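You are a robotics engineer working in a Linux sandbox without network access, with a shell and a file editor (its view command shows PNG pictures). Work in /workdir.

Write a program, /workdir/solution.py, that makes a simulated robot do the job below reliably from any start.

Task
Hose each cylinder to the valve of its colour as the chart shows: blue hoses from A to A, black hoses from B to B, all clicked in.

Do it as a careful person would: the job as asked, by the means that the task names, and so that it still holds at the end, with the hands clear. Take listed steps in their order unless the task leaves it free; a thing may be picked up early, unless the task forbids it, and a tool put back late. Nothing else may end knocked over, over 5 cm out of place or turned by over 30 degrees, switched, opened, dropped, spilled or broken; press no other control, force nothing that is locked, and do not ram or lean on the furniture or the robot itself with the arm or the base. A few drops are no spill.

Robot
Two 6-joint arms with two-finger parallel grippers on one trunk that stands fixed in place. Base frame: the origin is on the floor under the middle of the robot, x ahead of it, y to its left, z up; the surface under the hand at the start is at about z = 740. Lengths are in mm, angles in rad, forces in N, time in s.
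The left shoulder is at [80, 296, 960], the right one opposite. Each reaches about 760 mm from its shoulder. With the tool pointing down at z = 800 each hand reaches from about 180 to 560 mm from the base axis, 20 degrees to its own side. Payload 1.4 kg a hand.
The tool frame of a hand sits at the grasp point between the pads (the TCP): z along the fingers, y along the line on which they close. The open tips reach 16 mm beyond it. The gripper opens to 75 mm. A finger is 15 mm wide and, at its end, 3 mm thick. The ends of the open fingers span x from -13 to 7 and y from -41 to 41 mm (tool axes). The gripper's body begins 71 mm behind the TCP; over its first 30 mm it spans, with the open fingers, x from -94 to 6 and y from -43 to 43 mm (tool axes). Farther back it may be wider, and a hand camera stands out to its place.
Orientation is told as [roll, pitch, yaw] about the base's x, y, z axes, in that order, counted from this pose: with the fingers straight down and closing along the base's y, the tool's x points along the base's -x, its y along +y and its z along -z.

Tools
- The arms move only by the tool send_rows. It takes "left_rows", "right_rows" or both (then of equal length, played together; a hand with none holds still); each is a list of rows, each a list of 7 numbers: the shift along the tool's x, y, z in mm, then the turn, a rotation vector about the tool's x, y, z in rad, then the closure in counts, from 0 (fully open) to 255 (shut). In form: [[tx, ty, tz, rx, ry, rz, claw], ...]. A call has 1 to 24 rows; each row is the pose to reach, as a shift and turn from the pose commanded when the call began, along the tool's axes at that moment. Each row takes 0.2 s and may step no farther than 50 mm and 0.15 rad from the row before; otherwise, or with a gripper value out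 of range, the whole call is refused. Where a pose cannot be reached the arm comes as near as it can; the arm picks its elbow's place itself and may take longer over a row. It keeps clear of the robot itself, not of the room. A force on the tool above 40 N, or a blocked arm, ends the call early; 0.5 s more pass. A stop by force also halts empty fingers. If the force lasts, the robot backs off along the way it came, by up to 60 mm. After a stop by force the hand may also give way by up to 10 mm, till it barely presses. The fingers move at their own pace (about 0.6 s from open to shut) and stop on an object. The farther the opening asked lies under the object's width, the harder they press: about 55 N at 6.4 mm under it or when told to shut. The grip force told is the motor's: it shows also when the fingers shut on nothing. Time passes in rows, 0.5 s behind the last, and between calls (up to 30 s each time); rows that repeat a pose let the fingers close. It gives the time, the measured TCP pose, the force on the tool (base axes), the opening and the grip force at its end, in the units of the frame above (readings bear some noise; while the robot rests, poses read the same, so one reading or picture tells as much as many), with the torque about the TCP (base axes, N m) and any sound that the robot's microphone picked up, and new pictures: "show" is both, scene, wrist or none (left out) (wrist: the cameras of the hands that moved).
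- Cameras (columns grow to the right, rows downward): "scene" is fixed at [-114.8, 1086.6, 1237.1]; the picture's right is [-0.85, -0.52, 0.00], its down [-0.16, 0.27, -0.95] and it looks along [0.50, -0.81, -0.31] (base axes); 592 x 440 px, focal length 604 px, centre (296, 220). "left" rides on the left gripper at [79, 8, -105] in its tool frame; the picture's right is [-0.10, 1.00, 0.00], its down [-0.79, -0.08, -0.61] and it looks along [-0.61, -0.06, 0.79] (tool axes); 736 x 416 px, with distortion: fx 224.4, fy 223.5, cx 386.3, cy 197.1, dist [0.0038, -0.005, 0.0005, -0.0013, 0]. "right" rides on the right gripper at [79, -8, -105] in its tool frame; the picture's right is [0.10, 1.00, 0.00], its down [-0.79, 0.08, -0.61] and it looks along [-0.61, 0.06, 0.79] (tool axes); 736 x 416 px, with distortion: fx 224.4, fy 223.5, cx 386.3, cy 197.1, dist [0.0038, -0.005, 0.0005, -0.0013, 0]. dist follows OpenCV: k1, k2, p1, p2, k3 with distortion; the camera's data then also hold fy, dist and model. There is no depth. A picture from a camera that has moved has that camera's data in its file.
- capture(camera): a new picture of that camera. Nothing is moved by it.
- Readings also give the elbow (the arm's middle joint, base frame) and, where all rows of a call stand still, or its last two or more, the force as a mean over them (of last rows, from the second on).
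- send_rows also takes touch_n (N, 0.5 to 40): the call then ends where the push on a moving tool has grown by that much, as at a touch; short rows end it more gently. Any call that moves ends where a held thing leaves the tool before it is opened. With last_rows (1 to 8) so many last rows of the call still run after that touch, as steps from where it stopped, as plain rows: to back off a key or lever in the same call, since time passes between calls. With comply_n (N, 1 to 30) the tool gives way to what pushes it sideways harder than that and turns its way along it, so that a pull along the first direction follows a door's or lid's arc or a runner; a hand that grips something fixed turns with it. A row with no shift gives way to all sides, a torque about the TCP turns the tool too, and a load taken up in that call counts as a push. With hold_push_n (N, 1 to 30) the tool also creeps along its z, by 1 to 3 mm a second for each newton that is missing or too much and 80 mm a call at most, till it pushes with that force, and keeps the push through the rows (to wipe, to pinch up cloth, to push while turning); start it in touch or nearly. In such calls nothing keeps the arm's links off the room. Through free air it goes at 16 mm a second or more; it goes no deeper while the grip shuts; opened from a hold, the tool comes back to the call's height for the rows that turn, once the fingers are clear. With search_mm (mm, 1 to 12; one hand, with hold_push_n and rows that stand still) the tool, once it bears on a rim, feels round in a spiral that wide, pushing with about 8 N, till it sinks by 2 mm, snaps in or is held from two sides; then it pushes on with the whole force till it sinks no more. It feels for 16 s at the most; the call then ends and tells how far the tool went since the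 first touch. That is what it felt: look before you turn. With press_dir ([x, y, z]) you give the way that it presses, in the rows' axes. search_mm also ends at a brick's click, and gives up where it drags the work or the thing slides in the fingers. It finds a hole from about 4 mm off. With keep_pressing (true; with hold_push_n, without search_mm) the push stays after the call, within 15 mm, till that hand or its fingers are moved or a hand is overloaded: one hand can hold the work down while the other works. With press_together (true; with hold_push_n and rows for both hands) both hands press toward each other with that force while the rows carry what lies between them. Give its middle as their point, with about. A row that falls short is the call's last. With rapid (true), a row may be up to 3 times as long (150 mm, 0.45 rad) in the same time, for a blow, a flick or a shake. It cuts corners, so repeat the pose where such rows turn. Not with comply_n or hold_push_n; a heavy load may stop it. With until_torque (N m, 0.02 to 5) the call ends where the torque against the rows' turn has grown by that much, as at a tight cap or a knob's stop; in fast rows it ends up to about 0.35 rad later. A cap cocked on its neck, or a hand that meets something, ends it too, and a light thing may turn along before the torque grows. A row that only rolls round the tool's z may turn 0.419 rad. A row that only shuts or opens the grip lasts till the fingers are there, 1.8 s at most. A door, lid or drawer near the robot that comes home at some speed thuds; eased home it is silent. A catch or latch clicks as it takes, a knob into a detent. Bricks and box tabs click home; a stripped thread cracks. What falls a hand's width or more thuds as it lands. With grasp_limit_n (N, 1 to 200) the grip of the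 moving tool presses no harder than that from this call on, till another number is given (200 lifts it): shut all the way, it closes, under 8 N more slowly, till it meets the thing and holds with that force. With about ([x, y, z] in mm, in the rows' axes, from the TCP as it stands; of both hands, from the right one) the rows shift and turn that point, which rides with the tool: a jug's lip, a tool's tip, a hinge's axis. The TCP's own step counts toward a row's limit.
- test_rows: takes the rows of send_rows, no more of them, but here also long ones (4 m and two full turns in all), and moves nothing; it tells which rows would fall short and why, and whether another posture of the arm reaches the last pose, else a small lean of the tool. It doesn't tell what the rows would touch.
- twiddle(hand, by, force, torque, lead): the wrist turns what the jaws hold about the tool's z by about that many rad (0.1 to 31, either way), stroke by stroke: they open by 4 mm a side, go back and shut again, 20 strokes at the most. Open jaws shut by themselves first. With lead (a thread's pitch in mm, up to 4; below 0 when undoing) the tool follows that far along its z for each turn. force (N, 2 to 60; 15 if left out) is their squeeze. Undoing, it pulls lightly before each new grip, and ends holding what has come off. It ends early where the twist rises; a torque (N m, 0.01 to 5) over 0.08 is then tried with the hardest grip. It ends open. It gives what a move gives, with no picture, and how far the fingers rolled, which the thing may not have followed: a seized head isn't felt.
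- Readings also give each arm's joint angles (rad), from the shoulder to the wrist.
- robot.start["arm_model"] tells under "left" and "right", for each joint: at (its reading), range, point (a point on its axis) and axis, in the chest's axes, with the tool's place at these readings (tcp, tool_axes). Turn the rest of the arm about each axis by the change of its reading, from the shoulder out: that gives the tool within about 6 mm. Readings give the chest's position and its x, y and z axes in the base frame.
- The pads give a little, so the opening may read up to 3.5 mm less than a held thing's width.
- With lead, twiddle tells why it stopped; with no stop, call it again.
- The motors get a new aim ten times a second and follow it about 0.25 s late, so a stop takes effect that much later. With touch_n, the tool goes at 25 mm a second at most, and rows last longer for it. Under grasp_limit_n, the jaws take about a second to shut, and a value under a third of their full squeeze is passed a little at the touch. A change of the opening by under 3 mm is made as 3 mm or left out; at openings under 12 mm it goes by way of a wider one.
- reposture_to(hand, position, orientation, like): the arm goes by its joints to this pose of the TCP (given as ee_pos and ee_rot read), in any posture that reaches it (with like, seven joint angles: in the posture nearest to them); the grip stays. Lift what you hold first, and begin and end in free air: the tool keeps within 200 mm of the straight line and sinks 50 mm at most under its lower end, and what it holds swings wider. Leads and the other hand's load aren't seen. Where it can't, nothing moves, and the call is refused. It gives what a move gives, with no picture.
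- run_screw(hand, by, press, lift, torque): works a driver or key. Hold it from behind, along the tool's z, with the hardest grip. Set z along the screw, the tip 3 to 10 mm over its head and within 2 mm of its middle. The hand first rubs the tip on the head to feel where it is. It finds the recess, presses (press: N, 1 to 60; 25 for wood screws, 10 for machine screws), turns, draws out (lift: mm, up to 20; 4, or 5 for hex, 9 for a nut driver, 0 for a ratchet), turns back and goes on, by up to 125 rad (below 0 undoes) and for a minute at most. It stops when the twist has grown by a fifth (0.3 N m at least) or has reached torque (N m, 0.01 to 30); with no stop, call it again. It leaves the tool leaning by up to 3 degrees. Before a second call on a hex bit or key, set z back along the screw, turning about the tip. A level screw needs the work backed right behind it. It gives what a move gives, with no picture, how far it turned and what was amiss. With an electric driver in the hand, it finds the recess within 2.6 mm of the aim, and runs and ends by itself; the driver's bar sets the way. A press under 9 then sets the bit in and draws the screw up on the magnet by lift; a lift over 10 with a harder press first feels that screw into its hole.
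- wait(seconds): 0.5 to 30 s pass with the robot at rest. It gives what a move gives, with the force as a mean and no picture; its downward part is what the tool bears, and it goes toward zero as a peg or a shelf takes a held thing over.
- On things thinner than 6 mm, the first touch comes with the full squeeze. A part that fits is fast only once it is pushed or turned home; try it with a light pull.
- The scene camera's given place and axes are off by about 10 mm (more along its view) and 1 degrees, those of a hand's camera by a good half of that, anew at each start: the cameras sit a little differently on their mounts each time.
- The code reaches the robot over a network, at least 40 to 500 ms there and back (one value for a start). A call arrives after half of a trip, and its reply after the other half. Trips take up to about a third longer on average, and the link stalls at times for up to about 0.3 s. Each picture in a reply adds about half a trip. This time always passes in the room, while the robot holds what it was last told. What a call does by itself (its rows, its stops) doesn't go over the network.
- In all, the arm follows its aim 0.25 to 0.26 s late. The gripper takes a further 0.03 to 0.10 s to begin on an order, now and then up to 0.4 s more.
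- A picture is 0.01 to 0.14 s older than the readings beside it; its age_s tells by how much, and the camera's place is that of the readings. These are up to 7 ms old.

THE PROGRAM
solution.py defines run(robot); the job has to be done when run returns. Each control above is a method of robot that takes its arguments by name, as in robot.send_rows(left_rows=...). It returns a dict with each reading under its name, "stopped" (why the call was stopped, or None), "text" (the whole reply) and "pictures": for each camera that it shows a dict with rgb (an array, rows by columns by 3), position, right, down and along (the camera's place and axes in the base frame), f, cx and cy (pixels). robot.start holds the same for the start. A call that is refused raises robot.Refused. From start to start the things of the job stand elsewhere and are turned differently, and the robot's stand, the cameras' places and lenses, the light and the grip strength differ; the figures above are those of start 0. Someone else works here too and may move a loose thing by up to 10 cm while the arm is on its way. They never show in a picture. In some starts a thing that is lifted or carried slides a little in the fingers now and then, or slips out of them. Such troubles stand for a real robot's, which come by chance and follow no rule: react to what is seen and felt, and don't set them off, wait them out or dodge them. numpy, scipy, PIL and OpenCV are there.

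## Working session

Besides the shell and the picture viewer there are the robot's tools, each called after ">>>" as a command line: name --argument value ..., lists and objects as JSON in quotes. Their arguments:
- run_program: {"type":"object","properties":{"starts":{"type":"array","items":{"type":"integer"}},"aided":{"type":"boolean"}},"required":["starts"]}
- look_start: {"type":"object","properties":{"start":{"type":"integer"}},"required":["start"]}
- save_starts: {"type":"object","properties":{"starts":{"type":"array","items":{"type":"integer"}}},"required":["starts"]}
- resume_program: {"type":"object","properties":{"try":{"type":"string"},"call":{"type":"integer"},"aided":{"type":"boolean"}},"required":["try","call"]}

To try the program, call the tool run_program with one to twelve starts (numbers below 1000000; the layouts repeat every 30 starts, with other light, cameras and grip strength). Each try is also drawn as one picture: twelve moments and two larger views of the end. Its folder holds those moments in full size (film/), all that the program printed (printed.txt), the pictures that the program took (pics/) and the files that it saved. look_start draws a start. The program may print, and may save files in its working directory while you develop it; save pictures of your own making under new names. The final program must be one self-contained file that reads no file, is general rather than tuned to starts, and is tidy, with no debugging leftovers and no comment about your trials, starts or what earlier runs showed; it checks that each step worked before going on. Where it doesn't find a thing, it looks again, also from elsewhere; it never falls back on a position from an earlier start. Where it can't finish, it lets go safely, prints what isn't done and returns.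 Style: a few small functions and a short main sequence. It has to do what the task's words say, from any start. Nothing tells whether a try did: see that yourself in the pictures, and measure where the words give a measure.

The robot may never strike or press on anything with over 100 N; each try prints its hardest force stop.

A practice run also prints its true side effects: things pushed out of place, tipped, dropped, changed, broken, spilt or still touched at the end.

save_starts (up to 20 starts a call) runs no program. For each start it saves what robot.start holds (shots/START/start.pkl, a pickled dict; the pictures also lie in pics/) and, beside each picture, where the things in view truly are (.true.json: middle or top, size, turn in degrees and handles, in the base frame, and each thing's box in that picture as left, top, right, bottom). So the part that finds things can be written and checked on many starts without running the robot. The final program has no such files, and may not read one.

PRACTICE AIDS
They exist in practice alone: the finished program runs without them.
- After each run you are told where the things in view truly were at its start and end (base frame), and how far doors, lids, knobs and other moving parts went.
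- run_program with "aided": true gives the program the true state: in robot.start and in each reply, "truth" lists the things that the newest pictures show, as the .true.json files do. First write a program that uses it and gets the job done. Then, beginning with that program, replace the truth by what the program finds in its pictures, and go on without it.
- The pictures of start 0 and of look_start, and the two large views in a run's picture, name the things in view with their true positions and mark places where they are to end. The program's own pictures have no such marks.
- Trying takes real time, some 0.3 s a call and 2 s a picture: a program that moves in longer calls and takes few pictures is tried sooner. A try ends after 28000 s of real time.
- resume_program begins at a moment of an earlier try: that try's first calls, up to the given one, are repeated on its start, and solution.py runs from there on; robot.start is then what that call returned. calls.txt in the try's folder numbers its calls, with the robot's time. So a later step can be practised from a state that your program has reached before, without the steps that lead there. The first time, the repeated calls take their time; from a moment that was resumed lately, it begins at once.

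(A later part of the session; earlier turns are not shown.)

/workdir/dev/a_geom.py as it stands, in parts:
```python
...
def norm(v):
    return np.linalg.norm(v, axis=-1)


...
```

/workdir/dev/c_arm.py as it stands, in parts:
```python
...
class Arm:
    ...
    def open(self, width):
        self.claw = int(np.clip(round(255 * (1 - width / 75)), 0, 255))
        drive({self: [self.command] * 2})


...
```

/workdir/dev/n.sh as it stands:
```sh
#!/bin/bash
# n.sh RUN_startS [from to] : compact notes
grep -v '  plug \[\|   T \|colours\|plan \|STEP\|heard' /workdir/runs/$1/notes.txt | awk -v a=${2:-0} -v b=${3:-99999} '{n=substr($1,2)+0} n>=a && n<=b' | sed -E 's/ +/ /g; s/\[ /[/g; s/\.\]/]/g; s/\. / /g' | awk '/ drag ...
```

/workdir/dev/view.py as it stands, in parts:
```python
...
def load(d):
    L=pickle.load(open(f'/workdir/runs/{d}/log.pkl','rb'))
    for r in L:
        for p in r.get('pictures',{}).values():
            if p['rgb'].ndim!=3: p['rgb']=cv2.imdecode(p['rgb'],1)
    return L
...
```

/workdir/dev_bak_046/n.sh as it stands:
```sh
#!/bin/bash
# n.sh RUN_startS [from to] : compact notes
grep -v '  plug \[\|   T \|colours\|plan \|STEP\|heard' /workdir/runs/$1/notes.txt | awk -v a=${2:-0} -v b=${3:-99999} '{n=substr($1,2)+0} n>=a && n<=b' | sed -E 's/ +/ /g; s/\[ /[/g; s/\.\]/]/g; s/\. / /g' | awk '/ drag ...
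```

>>> run_program --starts '[102,81,95,71,113,68,74,105,92,96,99,109]' --aided true

```text
start 102: the program ran to its end; ended at 1935 s after 1317 calls; force stops 1, the hardest at 40 N; side effects: air black hose2 a is still touched; air black hose2 is still touched; picture: runs/049_start102/film.png
truly, at the start (base frame, mm): blue air hose middle [444.0, 543.0, 746.0]; blue hose plug middle [376.0, 469.0, 747.0], turned -26.0 degrees; blue hose plug middle [418.0, 446.0, 747.0], turned -31.0 degrees; blue air hose middle [448.0, 510.0, 749.0]; blue hose plug middle [475.0, 421.0, 748.0], turned -177.0 degrees; blue hose plug middle [499.0, 428.0, 747.0], turned -135.0 degrees; blue air hose middle [602.0, 499.0, 744.0]; blue hose plug middle [612.0, 396.0, 746.0], turned 23.0 degrees; blue hose plug middle [669.0, 421.0, 746.0], turned 23.0 degrees; black air hose middle [294.0, -139.0, 744.0]; black hose plug middle [290.0, -36.0, 746.0], turned -15.0 degrees; black hose plug middle [350.0, -52.0, 746.0], turned -15.0 degrees; black air hose middle [513.0, -234.0, 744.0]; black hose plug middle [453.0, -151.0, 746.0], turned 19.0 degrees; black hose plug middle [506.0, -133.0, 746.0], turned 22.0 degrees; black air hose middle [563.0, -235.0, 747.0]
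truly, at the end (base frame, mm): blue air hose middle [485.0, 166.0, 863.0]; blue hose plug middle [445.0, 244.0, 789.0], turned -147.0 degrees; blue hose plug middle [555.0, 105.0, 788.0], turned 145.0 degrees; blue air hose middle [408.0, 470.0, 747.0]; blue hose plug middle [475.0, 410.0, 748.0], turned -145.0 degrees; blue hose plug middle [494.0, 423.0, 747.0], turned -107.0 degrees; blue air hose middle [524.0, 181.0, 881.0]; blue hose plug middle [555.0, 244.0, 788.0], turned -132.0 degrees; blue hose plug middle [500.0, 106.0, 788.0], turned 170.0 degrees; black air hose middle [484.0, 88.0, 864.0]; black hose plug middle [555.0, 11.0, 788.0], turned 161.0 degrees; black hose plug middle [444.0, 192.0, 788.0], turned -104.0 degrees; black air hose middle [526.0, 110.0, 861.0]; black hose plug middle [500.0, 11.0, 788.0], turned -179.0 degrees; black hose plug middle [556.0, 192.0, 787.0], turned -156.0 degrees; black air hose middle [422.0, 36.0, 1036.0]
TimeoutError

start 81: the program ran to its end; ended at 1917 s after 1098 calls; force stops 1, the hardest at 40 N; side effects: air black hose2 a is still touched; air black hose2 is still touched; picture: runs/049_start81/film.png
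truly, at the start (base frame, mm): blue air hose middle [312.0, 444.0, 744.0]; blue hose plug middle [313.0, 341.0, 746.0], turned 18.0 degrees; blue hose plug middle [372.0, 360.0, 746.0], turned 18.0 degrees; blue air hose middle [500.0, 468.0, 744.0]; blue hose plug middle [472.0, 369.0, 746.0], turned 1.0 degrees; blue hose plug middle [534.0, 371.0, 746.0], turned 1.0 degrees; blue air hose middle [667.0, 488.0, 744.0]; blue hose plug middle [626.0, 393.0, 746.0], turned -6.0 degrees; blue hose plug middle [688.0, 387.0, 746.0], turned -6.0 degrees; black air hose middle [318.0, -185.0, 744.0]; black hose plug middle [346.0, -85.0, 746.0], turned -33.0 degrees; black hose plug middle [398.0, -119.0, 746.0], turned -33.0 degrees; black air hose middle [523.0, -275.0, 745.0]; black hose plug middle [470.0, -192.0, 746.0], turned 16.0 degrees; black hose plug middle [496.0, -182.0, 747.0], turned 35.0 degrees; black air hose middle [559.0, -281.0, 747.0]
truly, at the end (base frame, mm): blue air hose middle [526.0, 164.0, 856.0]; blue hose plug middle [557.0, 245.0, 788.0], turned -153.0 degrees; blue hose plug middle [500.0, 105.0, 787.0], turned -162.0 degrees; blue air hose middle [520.0, 177.0, 850.0]; blue hose plug middle [444.0, 244.0, 788.0], turned -174.0 degrees; blue hose plug middle [555.0, 105.0, 788.0], turned -163.0 degrees; blue air hose middle [667.0, 488.0, 744.0]; blue hose plug middle [626.0, 393.0, 746.0], turned -6.0 degrees; blue hose plug middle [688.0, 387.0, 746.0], turned -6.0 degrees; black air hose middle [499.0, 100.0, 873.0]; black hose plug middle [556.0, 11.0, 788.0], turned 174.0 degrees; black hose plug middle [445.0, 192.0, 788.0], turned -163.0 degrees; black air hose middle [492.0, 99.0, 862.0]; black hose plug middle [444.0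, 11.0, 789.0], turned 179.0 degrees; black hose plug middle [500.0, 192.0, 787.0], turned 125.0 degrees; black air hose middle [537.0, 73.0, 993.0]
TimeoutError

start 95: the program ran to its end; ended at 1840 s after 1142 calls; force stops 1, the hardest at 40 N; side effects: air black hose0 b is still touched; picture: runs/049_start95/film.png
truly, at the start (base frame, mm): blue air hose middle [432.0, 421.0, 744.0]; blue hose plug middle [353.0, 361.0, 746.0], turned -33.0 degrees; blue hose plug middle [396.0, 322.0, 747.0], turned -36.0 degrees; blue air hose middle [461.0, 412.0, 749.0]; blue hose plug middle [466.0, 313.0, 747.0], turned 21.0 degrees; blue hose plug middle [512.0, 323.0, 747.0], turned 13.0 degrees; blue air hose middle [575.0, 440.0, 744.0]; blue hose plug middle [573.0, 337.0, 746.0], turned 16.0 degrees; blue hose plug middle [632.0, 354.0, 746.0], turned 16.0 degrees; black air hose middle [366.0, -295.0, 744.0]; black hose plug middle [367.0, -192.0, 746.0], turned -19.0 degrees; black hose plug middle [434.0, -214.0, 746.0], turned -22.0 degrees; black air hose middle [431.0, -258.0, 746.0]; black hose plug middle [407.0, -158.0, 747.0], turned -6.0 degrees; black hose plug middle [469.0, -160.0, 747.0], turned -5.0 degrees; black air hose middle [676.0, -244.0, 744.0]
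truly, at the end (base frame, mm): blue air hose middle [532.0, 124.0, 881.0]; blue hose plug middle [556.0, 194.0, 788.0], turned -138.0 degrees; blue hose plug middle [500.0, 56.0, 787.0], turned -176.0 degrees; blue air hose middle [503.0, 121.0, 874.0]; blue hose plug middle [444.0, 194.0, 788.0], turned -178.0 degrees; blue hose plug middle [556.0, 56.0, 788.0], turned -162.0 degrees; blue air hose middle [575.0, 440.0, 744.0]; blue hose plug middle [573.0, 337.0, 746.0], turned 16.0 degrees; blue hose plug middle [632.0, 354.0, 746.0], turned 16.0 degrees; black air hose middle [515.0, 35.0, 937.0]; black hose plug middle [546.0, 30.0, 806.0], turned -55.0 degrees; black hose plug middle [526.0, -61.0, 987.0], turned 159.0 degrees; black air hose middle [475.0, 48.0, 875.0]; black hose plug middle [444.0, -39.0, 788.0], turned 5.0 degrees; black hose plug middle [500.0, 142.0, 788.0], turned 5.0 degrees; black air hose middle [535.0, 48.0, 850.0]
TimeoutError

start 71: the program ran to its end; ended at 1852 s after 1088 calls; force stops 0; side effects: air black hose2 is still touched; picture: runs/049_start71/film.png
truly, at the start (base frame, mm): blue air hose middle [327.0, 316.0, 745.0]; blue hose plug middle [247.0, 258.0, 746.0], turned -37.0 degrees; blue hose plug middle [280.0, 226.0, 746.0], turned -44.0 degrees; blue air hose middle [372.0, 308.0, 745.0]; blue hose plug middle [354.0, 209.0, 747.0], turned 8.0 degrees; blue hose plug middle [413.0, 211.0, 746.0], turned 8.0 degrees; blue air hose middle [562.0, 287.0, 744.0]; blue hose plug middle [502.0, 202.0, 746.0], turned -17.0 degrees; blue hose plug middle [562.0, 184.0, 746.0], turned -18.0 degrees; black air hose middle [237.0, -344.0, 744.0]; black hose plug middle [203.0, -245.0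, 746.0], turned 2.0 degrees; black hose plug middle [265.0, -246.0, 746.0], turned 2.0 degrees; black air hose middle [290.0, -329.0, 750.0]; black hose plug middle [372.0, -277.0, 748.0], turned 134.0 degrees; black hose plug middle [378.0, -299.0, 747.0], turned 97.0 degrees; black air hose middle [507.0, -396.0, 744.0]
truly, at the end (base frame, mm): blue air hose middle [414.0, 34.0, 869.0]; blue hose plug middle [345.0, 94.0, 788.0], turned -178.0 degrees; blue hose plug middle [456.0, -45.0, 787.0], turned 166.0 degrees; blue air hose middle [416.0, 40.0, 851.0]; blue hose plug middle [457.0, 95.0, 788.0], turned -143.0 degrees; blue hose plug middle [400.0, -45.0, 787.0], turned 128.0 degrees; black air hose middle [409.0, -44.0, 872.0]; black hose plug middle [456.0, 42.0, 788.0], turned -174.0 degrees; black hose plug middle [400.0, -139.0, 788.0], turned 180.0 degrees; black air hose middle [366.0, -54.0, 872.0]; black hose plug middle [400.0, 42.0, 787.0], turned 19.0 degrees; black hose plug middle [344.0, -139.0, 788.0], turned -3.0 degrees; black air hose middle [168.0, 119.0, 766.0]; black hose plug middle [200.0, 35.0, 750.0], turned 93.0 degrees; black hose plug middle [173.0, 23.0, 748.0], turned -7.0 degrees; red towel middle [311.0, 833.0, 756.0], its own corners [[301.0, 810.0, 741.0], [339.0, 750.0, 752.0], [342.0, 780.0, 756.0], [258.0, 950.0, 741.0]], 30% lying open
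TimeoutError

start 113: the program ran to its end; ended at 1453 s after 917 calls; force stops 0; side effects: none; picture: runs/049_start113/film.png
truly, at the start (base frame, mm): blue air hose middle [365.0, 203.0, 744.0]; blue hose plug middle [331.0, 106.0, 746.0], turned -2.0 degrees; blue hose plug middle [393.0, 104.0, 746.0], turned -2.0 degrees; blue air hose middle [449.0, 257.0, 744.0]; blue hose plug middle [463.0, 155.0, 746.0], turned 25.0 degrees; blue hose plug middle [519.0, 181.0, 746.0], turned 25.0 degrees; blue air hose middle [686.0, 190.0, 744.0]; blue hose plug middle [632.0, 108.0, 746.0], turned -24.0 degrees; blue hose plug middle [689.0, 83.0, 746.0], turned -24.0 degrees; black air hose middle [391.0, -450.0, 744.0]; black hose plug middle [360.0, -352.0, 746.0], turned 0.0 degrees; black hose plug middle [422.0, -352.0, 746.0], turned 0.0 degrees; black air hose middle [504.0, -419.0, 744.0]; black hose plug middle [479.0, -318.0, 746.0], turned -4.0 degrees; black hose plug middle [541.0, -322.0, 746.0], turned -4.0 degrees; black air hose middle [729.0, -327.0, 744.0]
truly, at the end (base frame, mm): blue air hose middle [530.0, -28.0, 880.0]; blue hose plug middle [556.0, 44.0, 787.0], turned -144.0 degrees; blue hose plug middle [500.0, -95.0, 787.0], turned 167.0 degrees; blue air hose middle [542.0, -28.0, 869.0]; blue hose plug middle [474.0, 5.0, 780.0], turned -102.0 degrees; blue hose plug middle [556.0, -94.0, 788.0], turned -166.0 degrees; blue air hose middle [479.0, -24.0, 880.0]; blue hose plug middle [500.0, 44.0, 788.0], turned -143.0 degrees; blue hose plug middle [444.0, -95.0, 787.0], turned 149.0 degrees; black air hose middle [545.0, -104.0, 845.0]; black hose plug middle [500.0, -190.0, 788.0], turned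 179.0 degrees; black hose plug middle [556.0, -8.0, 788.0], turned 150.0 degrees; black air hose middle [464.0, -89.0, 848.0]; black hose plug middle [444.0, -189.0, 788.0], turned 175.0 degrees; black hose plug middle [500.0, -8.0, 789.0], turned 175.0 degrees; black air hose middle [448.0, -165.0, 819.0]
Not done: the blue hose of the near valve
Not done: the black hose of the near valve

start 68: the program ran to its end; ended at 1680 s after 1057 calls; force stops 2, the hardest at 44 N; side effects: none; picture: runs/049_start68/film.png
truly, at the start (base frame, mm): blue air hose middle [349.0, 483.0, 744.0]; blue hose plug middle [334.0, 381.0, 746.0], turned 9.0 degrees; blue hose plug middle [395.0, 391.0, 746.0], turned 9.0 degrees; blue air hose middle [365.0, 388.0, 747.0]; blue hose plug middle [336.0, 289.0, 746.0], turned 6.0 degrees; blue hose plug middle [398.0, 295.0, 746.0], turned 5.0 degrees; blue air hose middle [623.0, 399.0, 744.0]; blue hose plug middle [561.0, 317.0, 746.0], turned -19.0 degrees; blue hose plug middle [620.0, 296.0, 746.0], turned -19.0 degrees; black air hose middle [244.0, -183.0, 744.0]; black hose plug middle [230.0, -81.0, 746.0], turned -9.0 degrees; black hose plug middle [291.0, -91.0, 746.0], turned -9.0 degrees; black air hose middle [405.0, -313.0, 744.0]; black hose plug middle [361.0, -219.0, 746.0], turned 7.0 degrees; black hose plug middle [423.0, -211.0, 746.0], turned 7.0 degrees; black air hose middle [497.0, -273.0, 744.0]
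truly, at the end (base frame, mm): blue air hose middle [402.0, 123.0, 868.0]; blue hose plug middle [345.0, 194.0, 788.0], turned -168.0 degrees; blue hose plug middle [456.0, 56.0, 788.0], turned 143.0 degrees; blue air hose middle [382.0, 139.0, 827.0]; blue hose plug middle [400.0, 56.0, 790.0], turned 130.0 degrees; blue hose plug middle [455.0, 195.0, 788.0], turned -143.0 degrees; blue air hose middle [369.0, 127.0, 880.0]; blue hose plug middle [400.0, 194.0, 788.0], turned -143.0 degrees; blue hose plug middle [344.0, 55.0, 788.0], turned 127.0 degrees; black air hose middle [161.0, -77.0, 691.0]; black hose plug middle [228.0, -187.0, 747.0], turned 42.0 degrees; black air hose middle [422.0, 58.0, 860.0]; black hose plug middle [400.0, -39.0, 788.0], turned 178.0 degrees; black hose plug middle [456.0, 142.0, 787.0], turned -154.0 degrees; black air hose middle [369.0, 62.0, 857.0]; black hose plug middle [345.0, -39.0, 788.0], turned 177.0 degrees
Not done: the black hose of the near valve

start 74: the program ran to its end; ended at 1789 s after 1210 calls; force stops 0; side effects: air black hose0 a is still touched; picture: runs/049_start74/film.png
truly, at the start (base frame, mm): blue air hose middle [239.0, 360.0, 746.0]; blue hose plug middle [206.0, 273.0, 748.0], turned 148.0 degrees; blue hose plug middle [231.0, 264.0, 747.0], turned -174.0 degrees; blue air hose middle [332.0, 320.0, 744.0]; blue hose plug middle [348.0, 218.0, 746.0], turned 27.0 degrees; blue hose plug middle [404.0, 246.0, 746.0], turned 26.0 degrees; blue air hose middle [472.0, 365.0, 744.0]; blue hose plug middle [448.0, 264.0, 746.0], turned 4.0 degrees; blue hose plug middle [510.0, 269.0, 746.0], turned 4.0 degrees; black air hose middle [256.0, -409.0, 746.0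]; black hose plug middle [233.0, -310.0, 747.0], turned -4.0 degrees; black hose plug middle [290.0, -312.0, 747.0], turned -3.0 degrees; black air hose middle [280.0, -331.0, 744.0]; black hose plug middle [282.0, -227.0, 746.0], turned -19.0 degrees; black hose plug middle [341.0, -248.0, 746.0], turned -19.0 degrees; black air hose middle [483.0, -336.0, 744.0]
truly, at the end (base frame, mm): blue air hose middle [239.0, 360.0, 746.0]; blue hose plug middle [206.0, 273.0, 748.0], turned 148.0 degrees; blue hose plug middle [231.0, 264.0, 747.0], turned -174.0 degrees; blue air hose middle [394.0, 40.0, 816.0]; blue hose plug middle [400.0, -44.0, 788.0], turned 127.0 degrees; blue hose plug middle [457.0, 95.0, 788.0], turned -135.0 degrees; blue air hose middle [472.0, 365.0, 744.0]; blue hose plug middle [448.0, 264.0, 746.0], turned 4.0 degrees; blue hose plug middle [510.0, 269.0, 746.0], turned 4.0 degrees; black air hose middle [392.0, -124.0, 1005.0]; black hose plug middle [326.0, -168.0, 1015.0], turned 27.0 degrees; black hose plug middle [361.0, -141.0, 870.0], turned 13.0 degrees; black air hose middle [258.0, -421.0, 764.0]; black hose plug middle [222.0, -348.0, 749.0], turned -141.0 degrees; black hose plug middle [281.0, -343.0, 747.0], turned 161.0 degrees; black air hose middle [428.0, -48.0, 876.0]
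TimeoutError

start 105: the program ran to its end; ended at 1706 s after 1124 calls; force stops 2, the hardest at 40 N; side effects: none; picture: runs/049_start105/film.png
truly, at the start (base frame, mm): blue air hose middle [390.0, 271.0, 744.0]; blue hose plug middle [335.0, 184.0, 746.0], turned -15.0 degrees; blue hose plug middle [394.0, 168.0, 746.0], turned -15.0 degrees; blue air hose middle [544.0, 329.0, 744.0]; blue hose plug middle [476.0, 252.0, 746.0], turned -24.0 degrees; blue hose plug middle [532.0, 226.0, 746.0], turned -24.0 degrees; blue air hose middle [727.0, 305.0, 744.0]; blue hose plug middle [647.0, 240.0, 746.0], turned -33.0 degrees; blue hose plug middle [699.0, 206.0, 746.0], turned -33.0 degrees; black air hose middle [347.0, -340.0, 744.0]; black hose plug middle [323.0, -239.0, 746.0], turned -4.0 degrees; black hose plug middle [385.0, -244.0, 746.0], turned -4.0 degrees; black air hose middle [548.0, -356.0, 744.0]; black hose plug middle [478.0, -280.0, 746.0], turned 25.0 degrees; black hose plug middle [534.0, -254.0, 746.0], turned 25.0 degrees; black air hose middle [674.0, -324.0, 744.0]
truly, at the end (base frame, mm): blue air hose middle [511.0, 20.0, 875.0]; blue hose plug middle [556.0, 94.0, 788.0], turned -139.0 degrees; blue hose plug middle [500.0, -45.0, 787.0], turned 168.0 degrees; blue air hose middle [503.0, 27.0, 874.0]; blue hose plug middle [445.0, 94.0, 788.0], turned -178.0 degrees; blue hose plug middle [556.0, -44.0, 788.0], turned -178.0 degrees; blue air hose middle [481.0, 19.0, 880.0]; blue hose plug middle [500.0, 94.0, 788.0], turned -146.0 degrees; blue hose plug middle [444.0, -45.0, 787.0], turned 173.0 degrees; black air hose middle [536.0, -51.0, 849.0]; black hose plug middle [499.0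, -140.0, 788.0], turned -178.0 degrees; black hose plug middle [556.0, 42.0, 788.0], turned 169.0 degrees; black air hose middle [461.0, -43.0, 842.0]; black hose plug middle [445.0, -140.0, 788.0], turned 173.0 degrees; black hose plug middle [500.0, 42.0, 788.0], turned -160.0 degrees; black air hose middle [486.0, -46.0, 862.0]

start 92: the program ran to its end; ended at 1717 s after 1068 calls; force stops 1, the hardest at 40 N; side effects: air black hose0 a is still touched; picture: runs/049_start92/film.png
truly, at the start (base frame, mm): blue air hose middle [237.0, 303.0, 744.0]; blue hose plug middle [238.0, 199.0, 746.0], turned 18.0 degrees; blue hose plug middle [297.0, 218.0, 746.0], turned 18.0 degrees; blue air hose middle [401.0, 349.0, 744.0]; blue hose plug middle [366.0, 252.0, 746.0], turned -3.0 degrees; blue hose plug middle [428.0, 249.0, 746.0], turned -3.0 degrees; blue air hose middle [547.0, 326.0, 744.0]; blue hose plug middle [520.0, 227.0, 746.0], turned 2.0 degrees; blue hose plug middle [582.0, 229.0, 746.0], turned 2.0 degrees; black air hose middle [238.0, -300.0, 744.0]; black hose plug middle [237.0, -196.0, 746.0], turned -17.0 degrees; black hose plug middle [296.0, -214.0, 747.0], turned -17.0 degrees; black air hose middle [345.0, -395.0, 744.0]; black hose plug middle [293.0, -306.0, 746.0], turned 13.0 degrees; black hose plug middle [354.0, -292.0, 746.0], turned 13.0 degrees; black air hose middle [473.0, -432.0, 744.0]
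truly, at the end (base frame, mm): blue air hose middle [237.0, 303.0, 744.0]; blue hose plug middle [238.0, 199.0, 746.0], turned 18.0 degrees; blue hose plug middle [297.0, 218.0, 746.0], turned 18.0 degrees; blue air hose middle [419.0, 31.0, 870.0]; blue hose plug middle [346.0, 94.0, 788.0], turned -175.0 degrees; blue hose plug middle [456.0, -45.0, 787.0], turned 162.0 degrees; blue air hose middle [390.0, 32.0, 814.0]; blue hose plug middle [400.0, -45.0, 788.0], turned 129.0 degrees; blue hose plug middle [456.0, 94.0, 788.0], turned -139.0 degrees; black air hose middle [314.0, -22.0, 883.0]; black hose plug middle [284.0, 38.0, 933.0], turned -175.0 degrees; black hose plug middle [255.0, -79.0, 761.0], turned -55.0 degrees; black air hose middle [412.0, -42.0, 874.0]; black hose plug middle [456.0, 42.0, 788.0], turned -162.0 degrees; black air hose middle [368.0, -47.0, 872.0]; black hose plug middle [344.0, -139.0, 788.0], turned 177.0 degrees
TimeoutError

start 96: the program ran to its end; ended at 1743 s after 1144 calls; force stops 5, the hardest at 42 N; side effects: air blue hose0 a is still touched; air blue hose0 b is still touched; picture: runs/049_start96/film.png
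truly, at the start (base frame, mm): blue air hose middle [325.0, 363.0, 744.0]; blue hose plug middle [288.0, 266.0, 746.0], turned -3.0 degrees; blue hose plug middle [350.0, 263.0, 746.0], turned -3.0 degrees; blue air hose middle [434.0, 409.0, 744.0]; blue hose plug middle [393.0, 315.0, 746.0], turned -6.0 degrees; blue hose plug middle [455.0, 308.0, 746.0], turned -6.0 degrees; blue air hose middle [497.0, 352.0, 744.0]; blue hose plug middle [479.0, 245.0, 746.0], turned 20.0 degrees; blue hose plug middle [537.0, 267.0, 746.0], turned 20.0 degrees; black air hose middle [313.0, -319.0, 744.0]; black hose plug middle [302.0, -217.0, 746.0], turned -12.0 degrees; black hose plug middle [363.0, -229.0, 746.0], turned -12.0 degrees; black air hose middle [418.0, -335.0, 744.0]; black hose plug middle [401.0, -233.0, 746.0], turned -8.0 degrees; black hose plug middle [462.0, -242.0, 746.0], turned -8.0 degrees; black air hose middle [612.0, -356.0, 744.0]
truly, at the end (base frame, mm): blue air hose middle [282.0, 15.0, 862.0]; blue hose plug middle [331.0, 45.0, 791.0], turned -148.0 degrees; blue hose plug middle [287.0, -15.0, 756.0], turned -152.0 degrees; blue air hose middle [434.0, 409.0, 744.0]; blue hose plug middle [393.0, 315.0, 746.0], turned -6.0 degrees; blue hose plug middle [455.0, 308.0, 746.0], turned -6.0 degrees; blue air hose middle [497.0, 352.0, 744.0]; blue hose plug middle [479.0, 245.0, 746.0], turned 20.0 degrees; blue hose plug middle [537.0, 267.0, 746.0], turned 20.0 degrees; black air hose middle [481.0, 2.0, 876.0]; black hose plug middle [451.0, -89.0, 788.0], turned 150.0 degrees; black hose plug middle [506.0, 92.0, 788.0], turned 156.0 degrees; black air hose middle [418.0, -335.0, 744.0]; black hose plug middle [401.0, -233.0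, 746.0], turned -8.0 degrees; black hose plug middle [462.0, -242.0, 746.0], turned -8.0 degrees; black air hose middle [612.0, -356.0, 744.0]
TimeoutError

start 99: the program ran to its end; ended at 1063 s after 722 calls; force stops 1, the hardest at 40 N; side effects: none; picture: runs/049_start99/film.png
truly, at the start (base frame, mm): blue air hose middle [323.0, 293.0, 744.0]; blue hose plug middle [280.0, 200.0, 746.0], turned -7.0 degrees; blue hose plug middle [342.0, 192.0, 746.0], turned -7.0 degrees; blue air hose middle [495.0, 290.0, 744.0]; blue hose plug middle [467.0, 191.0, 746.0], turned 1.0 degrees; blue hose plug middle [529.0, 192.0, 746.0], turned 1.0 degrees; blue air hose middle [619.0, 297.0, 744.0]; blue hose plug middle [609.0, 195.0, 746.0], turned 12.0 degrees; blue hose plug middle [670.0, 207.0, 746.0], turned 12.0 degrees; black air hose middle [390.0, -435.0, 744.0]; black hose plug middle [363.0, -335.0, 746.0], turned -3.0 degrees; black hose plug middle [425.0, -338.0, 746.0], turned -3.0 degrees; black air hose middle [469.0, -355.0, 744.0]; black hose plug middle [439.0, -256.0, 746.0], turned 0.0 degrees; black hose plug middle [501.0, -257.0, 746.0], turned 0.0 degrees; black air hose middle [632.0, -377.0, 744.0]
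truly, at the end (base frame, mm): blue air hose middle [510.0, 26.0, 873.0]; blue hose plug middle [556.0, 94.0, 787.0], turned -138.0 degrees; blue hose plug middle [500.0, -45.0, 787.0], turned 166.0 degrees; blue air hose middle [507.0, 28.0, 873.0]; blue hose plug middle [445.0, 94.0, 788.0], turned -177.0 degrees; blue hose plug middle [556.0, -45.0, 787.0], turned -178.0 degrees; blue air hose middle [486.0, 21.0, 879.0]; blue hose plug middle [501.0, 94.0, 788.0], turned -146.0 degrees; blue hose plug middle [444.0, -45.0, 787.0], turned 165.0 degrees; black air hose middle [480.0, -48.0, 868.0]; black hose plug middle [444.0, -140.0, 787.0], turned 178.0 degrees; black hose plug middle [500.0, 42.0, 787.0], turned 154.0 degrees; black air hose middle [511.0, -33.0, 868.0]; black hose plug middle [556.0, 42.0, 788.0], turned -167.0 degrees; black hose plug middle [500.0, -139.0, 788.0], turned -177.0 degrees; black air hose middle [498.0, -44.0, 872.0]

start 109: the program ran to its end; ended at 1124 s after 760 calls; force stops 0; side effects: none; picture: runs/049_start109/film.png
truly, at the start (base frame, mm): blue air hose middle [308.0, 213.0, 744.0]; blue hose plug middle [279.0, 114.0, 746.0], turned 1.0 degrees; blue hose plug middle [341.0, 116.0, 746.0], turned 1.0 degrees; blue air hose middle [438.0, 332.0, 744.0]; blue hose plug middle [465.0, 233.0, 746.0], turned 33.0 degrees; blue hose plug middle [517.0, 266.0, 746.0], turned 33.0 degrees; blue air hose middle [593.0, 302.0, 744.0]; blue hose plug middle [563.0, 204.0, 746.0], turned 1.0 degrees; blue hose plug middle [625.0, 204.0, 746.0], turned 1.0 degrees; black air hose middle [345.0, -397.0, 744.0]; black hose plug middle [360.0, -295.0, 746.0], turned -26.0 degrees; black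 hose plug middle [416.0, -322.0, 746.0], turned -26.0 degrees; black air hose middle [509.0, -354.0, 744.0]; black hose plug middle [457.0, -265.0, 746.0], turned 13.0 degrees; black hose plug middle [517.0, -252.0, 746.0], turned 13.0 degrees; black air hose middle [709.0, -385.0, 744.0]
truly, at the end (base frame, mm): blue air hose middle [527.0, 26.0, 881.0]; blue hose plug middle [556.0, 94.0, 787.0], turned -140.0 degrees; blue hose plug middle [500.0, -45.0, 788.0], turned 170.0 degrees; blue air hose middle [474.0, 24.0, 881.0]; blue hose plug middle [500.0, 94.0, 788.0], turned -143.0 degrees; blue hose plug middle [444.0, -45.0, 788.0], turned 175.0 degrees; blue air hose middle [501.0, 21.0, 873.0]; blue hose plug middle [445.0, 94.0, 788.0], turned -178.0 degrees; blue hose plug middle [556.0, -45.0, 787.0], turned 179.0 degrees; black air hose middle [534.0, -54.0, 845.0]; black hose plug middle [499.0, -140.0, 788.0], turned -179.0 degrees; black hose plug middle [556.0, 42.0, 788.0], turned 172.0 degrees; black air hose middle [487.0, -50.0, 870.0]; black hose plug middle [444.0, -139.0, 788.0], turned 176.0 degrees; black hose plug middle [500.0, 43.0, 787.0], turned 159.0 degrees; black air hose middle [503.0, -44.0, 872.0]
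```

```bash
cd /workdir/dev; python3 ev.py 049
```

```text
102 1933s 
   (0,10)@44 D ok (9,7)@170 ok (8,6)@280 D ok (1,11)@422 D P T l+ r+ L. L* R* =OK 
   (5,3)@558 D3 P T l+ r+ L.4 l+ L.4 l+ L.4 Hl2 w11/0 Hl2 w28/0 Hl2 w56/0 Hl2 w79/0 Hl2 w79/50 Hl2 w79/-50 !CAUGHT@856 !stand@870 !stand@884 !stand@897 P !stand@935 !stand@949 !stand@962 D P !STOP@1026 T l-3 l+ r+ L.4 l-6 l+ L.4 Hl w11/0 Hl w23/0 Hl w47/0 !port@1316
105 1701s 
   (9,7)@44 ok (8,6)@149 ok (5,3)@258 D P T l+ r+ L.2 L* R* =OK 
   (0,10)@397 ok (1,11)@515 D P T l+ r- r+ L.4 l+ L.4 l+ L.4 Hl2 w11/0 Hl2 w23/0 !port@743 !reach@756 T !take@778 T !take@801 P T l+ r+ L. L* R* Hl w11/0 Hl2 w27/0 =OK 
   (4,2)@928 !STOP@939 D2 P T r+ l- l+ R* L* =OK <empty>
109 1119s 
   (9,7)@45 ok (8,6)@149 ok (5,3)@263 !gone@271 ok (0,10)@375 ok (1,11)@478 D ok (4,2)@618 D ok <empty>
113 1449s 
   (9,7)@43 P T l+ r+ L. L* R* =OK 
   (8,6)@153 ok (5,3)@263 ok (0,10)@377 D ok (1,11)@508 D !pinch@525 D P POP@584 T !take@588 T !take@613 !stand@626 !none@703 !none@773 =FAIL 
   (4,2)@773 D ok <empty 0 1 11>
68 1676s 
   (9,7)@38 ok (8,6)@146 ok (5,3)@264 ok (0,10)@381 ok (1,11)@483 D2 P T l+ r+ L.4 l- l+ L.4 l+ L.4 !port@691 !stand@704 !stand@718 !stand@732 !none@810 !none@880 =FAIL 
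   (4,2)@880 D P T r+ l- l+ R* L* =OK <empty 11>
71 1834s 
   (9,7)@40 P T l+ r+ L* R. R* =OK 
   (8,6)@161 P T r+ l+ R* L. L* =OK 
   (5,3)@268 P !stand@300 !stand@313 thud !slip@315 D ok (0,10)@448 P T !take@484 T !take@505 !stand@518 D P !reach@576 !reach@589 !reach@602 D2 P !stand@684 !stand@697 !stand@710 D4 ok (1,11)@924 !none@994 !none@1064 =FAIL 
   (4,2)@1064 D
74 1788s 
   (9,7)@41 ok (8,6)@154 P T r+ l+ R* L* Hr w11/0 =OK 
   (5,3)@267 P T !take@304 T !take@326 T !take@350 D P T l+ r+ L.4 l+ L.4 l+ L.4 !port@545 T !take@565 !reach@578 !reach@591 D2 !pinch@639 D !pinch@655 D !pinch@671 D !pinch@688 D !pinch@706 D !pinch@723 D !pinch@741 D !pinch@759 P !pick@779 P T l+ r+ L.4 l+ L.4 l+ L.4 !port@913 T l-2 l+ r+ L.4 l+ L.4 l+ L.4 !port@1077 T l-4 !port@1209
81 1915s 
   (8,6)@42 ok (5,3)@148 ok (0,10)@265 !gone@277 D ok (1,11)@400 D ok (9,7)@537 D P T l+ r+ L.4 l+ L.4 l-4 !port@806 !stand@818 !stand@831 !stand@844 D P T r+ l+ R* L.4 l+ L.4 l-4 POP@1069 !port@1097
92 1712s 
   (9,7)@41 ok (8,6)@147 ok (5,3)@255 ok (0,10)@370 ok (1,11)@480 D !STOP@499 D P T l+ r- r+ L.4 l- l+ L.4 l- l+ L.4 !port@748 T !take@772 T !take@797 T !take@823 D !pinch@901 D2 P !stand@1066
95 1838s 
   (9,7)@43 P !stand@67 !stand@80 T !take@102 D ok (8,6)@232 ok (5,3)@343 D P T l+ r+ L.4 l+ L.4 l+ L.4 !port@531 T l+ r+ L* R. R* =OK 
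   (0,10)@641 P T r+ l+ R.4 r- r+ R* L* =OK 
   (1,11)@774 D P !pick@848 D6 P T l+ r+ L.4 l+ L.4 l+ L.4 !port@1141
96 1743s 
   (9,7)@43 ok (8,6)@144 P T r+ l+ R.4 r+ R.4 r+ R.4 Hr w11/0 Hr2 w24/0 !port@345 T r+ l+ R.4 r+ R.4 r+ R.4 Hr2 w11/0 Hr2 w24/0 !port@500 T r+ l+ R.4 r+ R.4 r+ R.4 Hr w11/0 Hr2 w24/0 !port@658 T !take@679 T r+ l+ R.4 r+ R.4 r+ R.4 !port@807 T r+ l+ R.4 r+ R.4 r+ R.4 !port@965 T r+ l+ R.4 r+ R.4 r- r+ R.4 !port@1122 T
99 1058s 
   (9,7)@46 ok (8,6)@148 ok (5,3)@253 ok (0,10)@362 ok (1,11)@472 D P T l+ r+ L.2 L* R* =OK 
   (4,2)@606 ok <empty>
```

```bash
cd /workdir/dev; W=190 ./n.sh 049_start96 144 345 | grep -v 'held\|crept' | head -40; echo; W=190 ./n.sh 049_start68 483 700 | grep -v 'held\|crept' | head -40
```

```text
[144 227s] DONE (9, 7) True
[159 254s] pick left [298 241 747] clutter 0 0 miss [-0.8 -0.3 -3 ] 13.7 [-0.3 -0.3 0.6]
[172 289s] standing [(0.98, [287.0, 12.0, 741.0]), (0.77, [286.0, 35.0, 741.0])]
[172 289s] lifted 2.85
[179 301s] take right [283.9 10.6 741.6] axis [0.184 -0.182 -0.966] miss [-1.42 -2.12 0.84 0.01 -0 -0 ] 11.8
[204 331s] drag right 59 5 [4.4 3.1 -7.2] ..6.. 5.5:[0.8 -0 -7.7] 6.0:[-0.6 0.1 -7.4] upright 6.3
[226 353s] drag left 56 6 [9.6 0.8 -0.5] ..6.. 5.5:[1.5 0 -1.2] 6.0:[1.5 0 -1.2] upright 4.5
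[227 356s] pulse right 1.4 [2.9 -0.4 -11.1] [4 -0.3 -11 ] False
[229 360s] pulse right -2.0 [4.5 0 -11.1] [4.3 0.1 -11.7] False
[231 365s] pulse right -5.4 [4.8 0 -12.1] [5.7 0.7 -12 ] False
[233 370s] pulse right -8.9 [5.7 -2.7 -9.7] [5.4 -2.6 -10.7] False
[237 377s] PORT NOT SEEN right []
[257 398s] drag right 59 5 [1.4 -0.1 -7.2] ..6.. 5.5:[-4.3 -0.1 -7.4] 6.0:[-5.6 -0.1 -7.4] upright 6.5
[258 401s] pulse right -5.4 [-2.1 -1.5 -11.4] [-2 -1.1 -15.2] False
[260 406s] pulse right -8.9 [-1 -6.9 -5.9] [-2.9 -5.5 -9.3] False
[262 411s] pulse right -2.0 [-3.7 -2.2 -11.3] [-4 -1.9 -11.4] False
[264 417s] pulse right -12.3 [-4.4 -13.4 4.6] [-5 -8 2.1] False
[268 424s] PORT NOT SEEN right []
[290 448s] drag right 59 4 [1.9 -0.8 -7.1] ..7.. 6.0:[-5.8 -0 -7.2] 6.0:[-9.2 -0.5 -8.2] upright 7.3
[291 451s] pulse right -5.4 [-3.7 -1.2 -12 ] [-3.1 -1 -14.9] False
[293 455s] pulse right -8.9 [-2.7 -6.1 -7.9] [-3.2 -5 -8.5] False
[295 460s] pulse right -2.0 [-4.7 -2 -11.1] [-4.3 -1.6 -11.3] False
[297 465s] >> stopped in row 7 (right hand): the force on the tool passed its limit at 42 N (the readings are from after the stop); the commanded pose is now the measured one
[297 465s] pulse right -12.3 [-6 -11.7 2.1] [-4.5 -11.9 4 ] False
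[307 479s] withdraw right 11/0
[313 484s] withdraw right 24/0
[345 513s] MISHAP a plug did not go into its port

[483 687s] DONE (0, 10) True
[500 719s] pinch right [246 -248 756] [1.1 1 0.2] 4.2 [-0.2 -0.8 3.4] to [495 -371 766]
[521 763s] pinch right [481 -395 756] [0.5 -0.3 0.5] 4.5 [-0.5 0.2 0.8] to [278 -448 766]
[540 800s] pick right [185 -278 747] clutter 0 0 miss [-2.1 0.4 -1.7] 13.7 [-0.5 0.3 3.2]
[541 804s] TIGHT travel right 15.07 24.75
[554 837s] standing [(0.85, [210.0, -7.0, 741.0]), (0.73, [211.0, 15.0, 741.0])]
[554 837s] lifted 4.58
[560 848s] take left [204.3 -3.8 740.8] axis [0.15 0.182 -0.972] miss [0.59 0.68 0.43 0 -0 0 ] 11.8
[583 877s] drag left 59 2 [11.8 -2 0.4] ..5.. 3.5:[-1.6 -0.2 -0 ] 4.0:[-1.6 -0.2 -0 ] upright 4.4
[601 894s] drag right 56 1 [10.1 3.6 -1.7] ..4.. 3.5:[1.1 0.5 -0.1] 4.0:[0.8 0.5 -0 ] upright 4.9
[602 896s] >> left hand out of reach, approached as far as the arm can: row 5 (row 5: the arm would meet the robot's body; short by 10.0 mm and 0.035 rad)
[602 896s] pulse left 1.4 [-0.7 -0.3 -3 ] [-5.9 -6.2 -11.7] False
[603 897s] >> left hand out of reach, approached as far as the arm can: row 1 (row 1: the arm would meet the robot's body; short by 15.0 mm and 0.035 rad)
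[604 898s] >> left hand out of reach, approached as far as the arm can: row 1 (row 1: the arm would meet the robot's body; short by 34.0 mm and 0.087 rad)
[604 898s] pulse left -2.0 [-5.8 -6.1 -11.6] [-5.8 -6.1 -11.6] False
[605 898s] >> left hand out of reach, approached as far as the arm can: row 1 (row 1: the arm would meet the robot's body; short by 14.0 mm and 0.052 rad)
[606 899s] >> left hand out of reach, approached as far as the arm can: row 1 (row 1: the arm would meet the robot's body; short by 34.0 mm and 0.122 rad)
[606 899s] pulse left 4.9 [-5.8 -6.1 -11.6] [-5.8 -6.1 -11.6] False
[607 900s] >> left hand out of reach, approached as far as the arm can: row 1 (row 1: the arm would meet the robot's body; short by 9.0 mm and 0.017 rad)
[608 901s] >> left hand out of reach, approached as far as the arm can: row 1 (row 1: the arm would meet the robot's body; short by 34.0 mm and 0.07 rad)
[608 901s] pulse left -5.4 [-5.8 -6.1 -11.6] [-5.8 -6.1 -11.6] False
[612 907s] PORT NOT SEEN left []
[616 912s] >> stopped in row 2 (left hand): the force on the tool passed its limit at 44 N (the readings are from after the stop); the commanded pose is now the measured one
[626 922s] drag left 59 2 [-4.2 -10.4 -34.6] ..3.. 3.5:[-2.5 0.8 -35.2] 4.0:[-2.5 0.7 -35 ] upright -1.7
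[636 938s] drag left 59 2 [-9.5 -9.1 -22 ] 3.0:[-20.9 2.4 -25.9] upright 18.0
[637 939s] >> left hand out of reach, approached as far as the arm can: row 3 (row 3: the arm would meet the robot's body; short by 6.0 mm and 0.017 rad)
[637 939s] pulse left 1.4 [-33.8 1 -39.8] [-36.8 -3.2 -43.7] False
[638 940s] >> left hand out of reach, approached as far as the arm can: row 1 (row 1: the arm would meet the robot's body; short by 14.0 mm and 0.035 rad)
[639 941s] >> left hand out of reach, approached as far as the arm can: row 1 (row 1: the arm would meet the robot's body; short by 31.0 mm and 0.087 rad)
[639 941s] pulse left -2.0 [-36.6 -3.1 -43.7] [-36.6 -3.1 -43.7] False
[640 942s] >> left hand out of reach, approached as far as the arm can: row 1 (row 1: the arm would meet the robot's body; short by 19.0 mm and 0.087 rad)
[641 943s] >> left hand out of reach, approached as far as the arm can: row 1 (row 1: the arm would meet the robot's body; short by 30.0 mm and 0.122 rad)
[641 943s] pulse left 4.9 [-36.6 -3.1 -43.7] [-36.6 -3.1 -43.7] False
[642 944s] >> left hand out of reach, approached as far as the arm can: row 1 (row 1: the arm would meet the robot's body; short by 10.0 mm and 0.017 rad)
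[643 945s] >> left hand out of reach, approached as far as the arm can: row 1 (row 1: the arm would meet the robot's body; short by 30.0 mm and 0.07 rad)
[643 945s] pulse left -5.4 [-36.7 -3 -43.8] [-36.7 -2.9 -43.8] False
[647 952s] PORT NOT SEEN left [4]
[649 955s] >> stopped in row 2 (left hand): the force on the tool passed its limit at 42 N (the readings are from after the stop); the commanded pose is now the measured one
[653 962s] drag left 59 1 [-39.2 -8.4 -19.7] 3.0:[-37.2 3.3 -26.9]? upright 7.0
[654 965s] pulse left -5.4 [-28.6 1.4 -27.7] [-25.3 2.2 -27.3] False
```

```bash
cd /workdir/dev; cat > t62.py <<'E'
# per plug_in attempt: taker's width, estimate vs truth, first seat, pulses
import pickle,sys,glob,re,numpy as np
np.set_printoptions(precision=1,suppress=True)
for d in sorted(glob.glob('/workdir/runs/%s_*'%sys.argv[1])):
    if len(sys.argv)>3 and d.split('start')[1] not in sys.argv[3:]: continue
    L=pickle.load(open(d+'/log.pkl','rb'))
    truth={r['n']:r['truth'] for r in L if r.get('truth')}
    rows=[]; cur=None; D=0
    for l in open(d+'/notes.txt'):
        m=re.match(r'\[(\d+) \d+s\] (.*)',l)
        if not m: continue
        w=m[2].replace('[',' ').replace(']',' ').split(); n=int(m[1])
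        if w[0]=='STEP':
            h=re.search(r'\(.*?\)',m[2]).group().replace(' ','')
            if cur and h!=cur['h']: cur=None
        if w[0]=='DONE': D=0
        if w[0]=='pinch': D+=1
        if w[0]=='lifted': lifted=float(w[1])
        if w[0]=='take':
            tip=np.array(w[2:5],float); ax=np.array(w[6:9],float); c=tip-19*ax
            k=max((k for k in truth if k<n),default=None)
            t=min((t for t in truth[k] if 'plug' in t['name']),key=lambda t:np.linalg.norm(t['centre']-c)) if k else dict(centre=c,tilt=0,yaw=0)
            cur=dict(h=h,n=n,side=w[1],w=float(w[-1]),e=c-t['centre'],tilt=t['tilt'],yaw=t['yaw'],est=np.degrees(np.arccos(-ax[2])),ax=ax,D=D,lifted=lifted,p='',seat=None,oor=0); rows.append(cur)
        if cur and w[0]=='drag' and w[1]==cur['side'] and cur['seat'] is None: cur['seat']=w[4:7]
        if cur and w[0]=='pulse': cur['p']+=(w[1][0].upper() if w[1]==cur['side'] else w[1][0])+('*' if w[-1]=='True' else '')
        if cur and 'out of reach' in l: cur['oor']+=1
    for r in rows:
        good=r['p'].count('*')==2 and len(r['p'])<=5
        if sys.argv[2]=='all' or good==(sys.argv[2]=='good'):
            print(d.split('start')[1],r['n'],r['h'],'D%d'%r['D'],r['side'][0],r['w'],'e',r['e'].round().astype(int),'tilt',r['tilt'],'est %.0f'%r['est'],'lift %.1f'%r['lifted'],'seat',r['seat'] and ' '.join(r['seat']),r['p'][:16],'OOR%d'%r['oor'] if r['oor'] else '')
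E
python3 t62.py 049 bad | sed -E 's/ +/ /g'; echo; python3 t62.py 049 good 99 109 92 81| sed -E 's/ +/ /g'
```

```text
102 699 (5,3) D3 l 13.6 e [-193 -24 -28] tilt 4 est 15 lift 5.4 seat 14.6 -6.4 -0.4 LLLLLLLLLLLL OOR2
102 1048 (5,3) D4 l 13.2 e [-160 -27 -30] tilt 4 est 23 lift 2.8 seat 9.1 -3.9 -2.2 LLLLLLLL 
105 319 (5,3) D1 l 12.2 e [-10 0 1] tilt 13 est 7 lift 1.8 seat 8.7 -5.7 -2.1 LLL*r* 
105 573 (1,11) D1 l 13.3 e [-129 -106 -28] tilt 3 est 15 lift 4.4 seat 7.9 -1.9 -0. LLLLLLLLLLLL OOR1
105 776 (1,11) D1 l 0.0 e [-126 -97 -29] tilt 3 est 16 lift 3.6 seat None 
105 799 (1,11) D1 l 0.0 e [-133 -95 -27] tilt 3 est 13 lift 2.7 seat None 
113 586 (1,11) D2 l 0.0 e [-86 -48 -33] tilt 34 est 27 lift -0.0 seat None 
113 611 (1,11) D2 l 0.0 e [-109 -86 -40] tilt 34 est 29 lift 0.7 seat None 
68 560 (1,11) D2 l 11.8 e [-12 -4 1] tilt 14 est 14 lift 4.6 seat 11.8 -2. 0.4 LLLLLLLLLLLL OOR15
71 482 (0,10) D0 r 0.0 e [-25 -2 10] tilt 58 est 11 lift 8.3 seat None 
71 503 (0,10) D0 r 0.0 e [-35 15 2] tilt 14 est 25 lift 0.6 seat None OOR4
74 302 (5,3) D0 l 0.0 e [-16 2 11] tilt 75 est 11 lift -5.3 seat None 
74 324 (5,3) D0 l 0.0 e [-21 7 6] tilt 46 est 19 lift -1.8 seat None 
74 348 (5,3) D0 l 0.0 e [-25 12 1] tilt 21 est 24 lift 0.1 seat None 
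74 409 (5,3) D1 l 12.0 e [-6 1 2] tilt 13 est 14 lift 4.0 seat 10.5 -4.8 0. LLLLLLLLLLLL 
74 563 (5,3) D1 l 0.0 e [-11 30 1] tilt 19 est 9 lift 5.9 seat None OOR2
74 812 (5,3) D10 l 13.4 e [-7 -3 4] tilt 42 est 24 lift -2.5 seat 8.4 -5. -4.1 LLLLLLLLLLLL 
74 932 (5,3) D10 l 13.3 e [-6 -3 4] tilt 41 est 24 lift -2.3 seat 8.8 -5.4 -4.4 LLLLLLLLLLLL 
74 1095 (5,3) D10 l 13.5 e [-7 -2 3] tilt 39 est 24 lift -1.6 seat 8.9 -2.9 -3.3 
81 594 (9,7) D1 l 13.0 e [ 4 -13 1] tilt 11 est 14 lift -0.1 seat 13.1 6.4 5.3 LLLLLLLL 
81 942 (9,7) D2 l 11.7 e [ 9 -26 -2] tilt 32 est 21 lift -7.8 seat 3.9 1.5 -7.3 r*LLLLLLLL 
92 553 (1,11) D2 l 13.3 e [-2 3 2] tilt 15 est 14 lift 3.5 seat 9.1 -2.9 0.1 LLLLLLLLLLLL OOR17
92 770 (1,11) D2 l 0.0 e [ 59 61 -32] tilt 4 est 14 lift 7.6 seat None 
92 795 (1,11) D2 l 4.3 e [ 54 47 -34] tilt 2 est 25 lift -6.2 seat None 
92 821 (1,11) D2 l 4.3 e [ 52 37 -39] tilt 2 est 41 lift -1.5 seat None OOR7
95 100 (9,7) D0 l 0.0 e [-18 7 9] tilt 66 est 11 lift -8.8 seat None 
95 404 (5,3) D1 l 13.6 e [-13 1 2] tilt 13 est 15 lift 2.5 seat 9.9 -2.7 0.2 LLLLLLLLLLLL 
95 680 (0,10) D0 r 13.3 e [-16 -2 1] tilt 13 est 15 lift 0.3 seat 14.6 -9.5 12.9 RRRRR*l* 
95 1020 (1,11) D7 l 11.9 e [-13 -1 3] tilt 34 est 15 lift 0.7 seat 9.8 0.3 -2.4 LLLLLLLLLLLL 
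96 179 (8,6) D0 r 11.8 e [ 7 -4 2] tilt 13 est 15 lift 2.9 seat 4.4 3.1 -7.2 RRRRRRRRRRRR 
96 367 (8,6) D0 r 12.0 e [ 7 -5 2] tilt 15 est 17 lift 2.7 seat 3.1 -2. -6.3 RRRRRRRRRRRR 
96 520 (8,6) D0 r 11.8 e [ 4 -7 1] tilt 18 est 18 lift 3.0 seat 2.8 0.1 1.4 RRRRRRRRRRRR 
96 677 (8,6) D0 r 0.0 e [ 0 -14 3] tilt 23 est 18 lift 2.3 seat None 
96 699 (8,6) D0 r 11.8 e [ 8 -3 2] tilt 28 est 21 lift 1.9 seat -0.8 -0.4 -3.7 RRRRRRRRRRRR 
96 829 (8,6) D0 r 11.8 e [14 -1 2] tilt 28 est 20 lift -0.9 seat 8. 2.6 -1.6 RRRRRRRRRRRR 
96 986 (8,6) D0 r 11.8 e [10 -1 5] tilt 31 est 21 lift -0.4 seat 6.3 3.2 -2. RRRRRRRRRRRR 
96 1144 (8,6) D0 r 11.8 e [10 0 4] tilt 32 est 22 lift -0.5 seat None 
99 531 (1,11) D1 l 13.2 e [-128 -108 -28] tilt 4 est 14 lift 2.0 seat 8.2 1.2 0.4 LLL*r* 

109 78 (9,7) D0 l 13.7 e [-4 0 1] tilt 14 est 15 lift 2.8 seat 11. -1.7 -0.2 L*r* 
109 182 (8,6) D0 r 13.3 e [-4 0 1] tilt 14 est 15 lift 0.9 seat 10. 1.9 0.1 R*l* 
109 301 (5,3) D0 l 13.3 e [-4 1 1] tilt 13 est 15 lift 3.8 seat 10.2 -1.4 0.3 L*r* 
109 407 (0,10) D0 r 13.3 e [-3 1 2] tilt 14 est 15 lift 1.6 seat 10.1 -1. -0.1 R*l* 
109 534 (1,11) D1 l 13.3 e [-128 -106 -29] tilt 3 est 15 lift 2.9 seat 8.8 0.7 0.5 L*r* 
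109 674 (4,2) D1 r 12.9 e [-3 0 2] tilt 13 est 15 lift 2.3 seat 8.8 -1.1 -0.2 R*l* 
81 71 (8,6) D0 r 13.4 e [ 5 -16 2] tilt 13 est 15 lift 1.3 seat 10.8 -0.3 0.5 R*l* 
81 184 (5,3) D0 l 13.6 e [ 8 -14 0] tilt 17 est 22 lift 0.4 seat 10.4 -1.7 0.9 L*r* 
81 333 (0,10) D1 r 11.9 e [ 5 -15 2] tilt 13 est 15 lift 1.2 seat 8.1 -1.5 -1.7 R*l* 
81 453 (1,11) D1 l 12.1 e [ 5 -11 1] tilt 13 est 13 lift 0.6 seat 8.3 -0.6 0.8 L*r* 
92 72 (9,7) D0 l 13.3 e [-3 4 2] tilt 15 est 15 lift 3.4 seat 10. -2.6 0.3 L*r* 
92 178 (8,6) D0 r 13.3 e [-4 5 2] tilt 15 est 14 lift 0.0 seat 9.3 -0.8 -0.1 R*l* 
92 291 (5,3) D0 l 12.2 e [-20 183 12] tilt 90 est 15 lift 2.4 seat 10.4 -3.9 -0.5 L*r* 
92 404 (0,10) D0 r 13.3 e [-4 4 1] tilt 12 est 15 lift 2.8 seat 9.9 3.9 0.2 R*l* 
99 77 (9,7) D0 l 13.2 e [-1 6 2] tilt 15 est 15 lift 3.8 seat 10.4 -1.1 0.6 L*r* 
99 180 (8,6) D0 r 13.2 e [-3 1 1] tilt 13 est 16 lift 0.2 seat 11. -1.4 0.7 R*l* 
99 290 (5,3) D0 l 13.5 e [-4 5 1] tilt 14 est 15 lift 1.9 seat 6.7 -3.8 0.3 L*r* 
99 399 (0,10) D0 r 13.2 e [-2 3 2] tilt 16 est 17 lift 0.3 seat 9.5 2.1 -0. R*l* 
99 640 (4,2) D0 r 13.2 e [-3 3 2] tilt 14 est 14 lift 0.8 seat 10. -0.1 0. R*l* 
```

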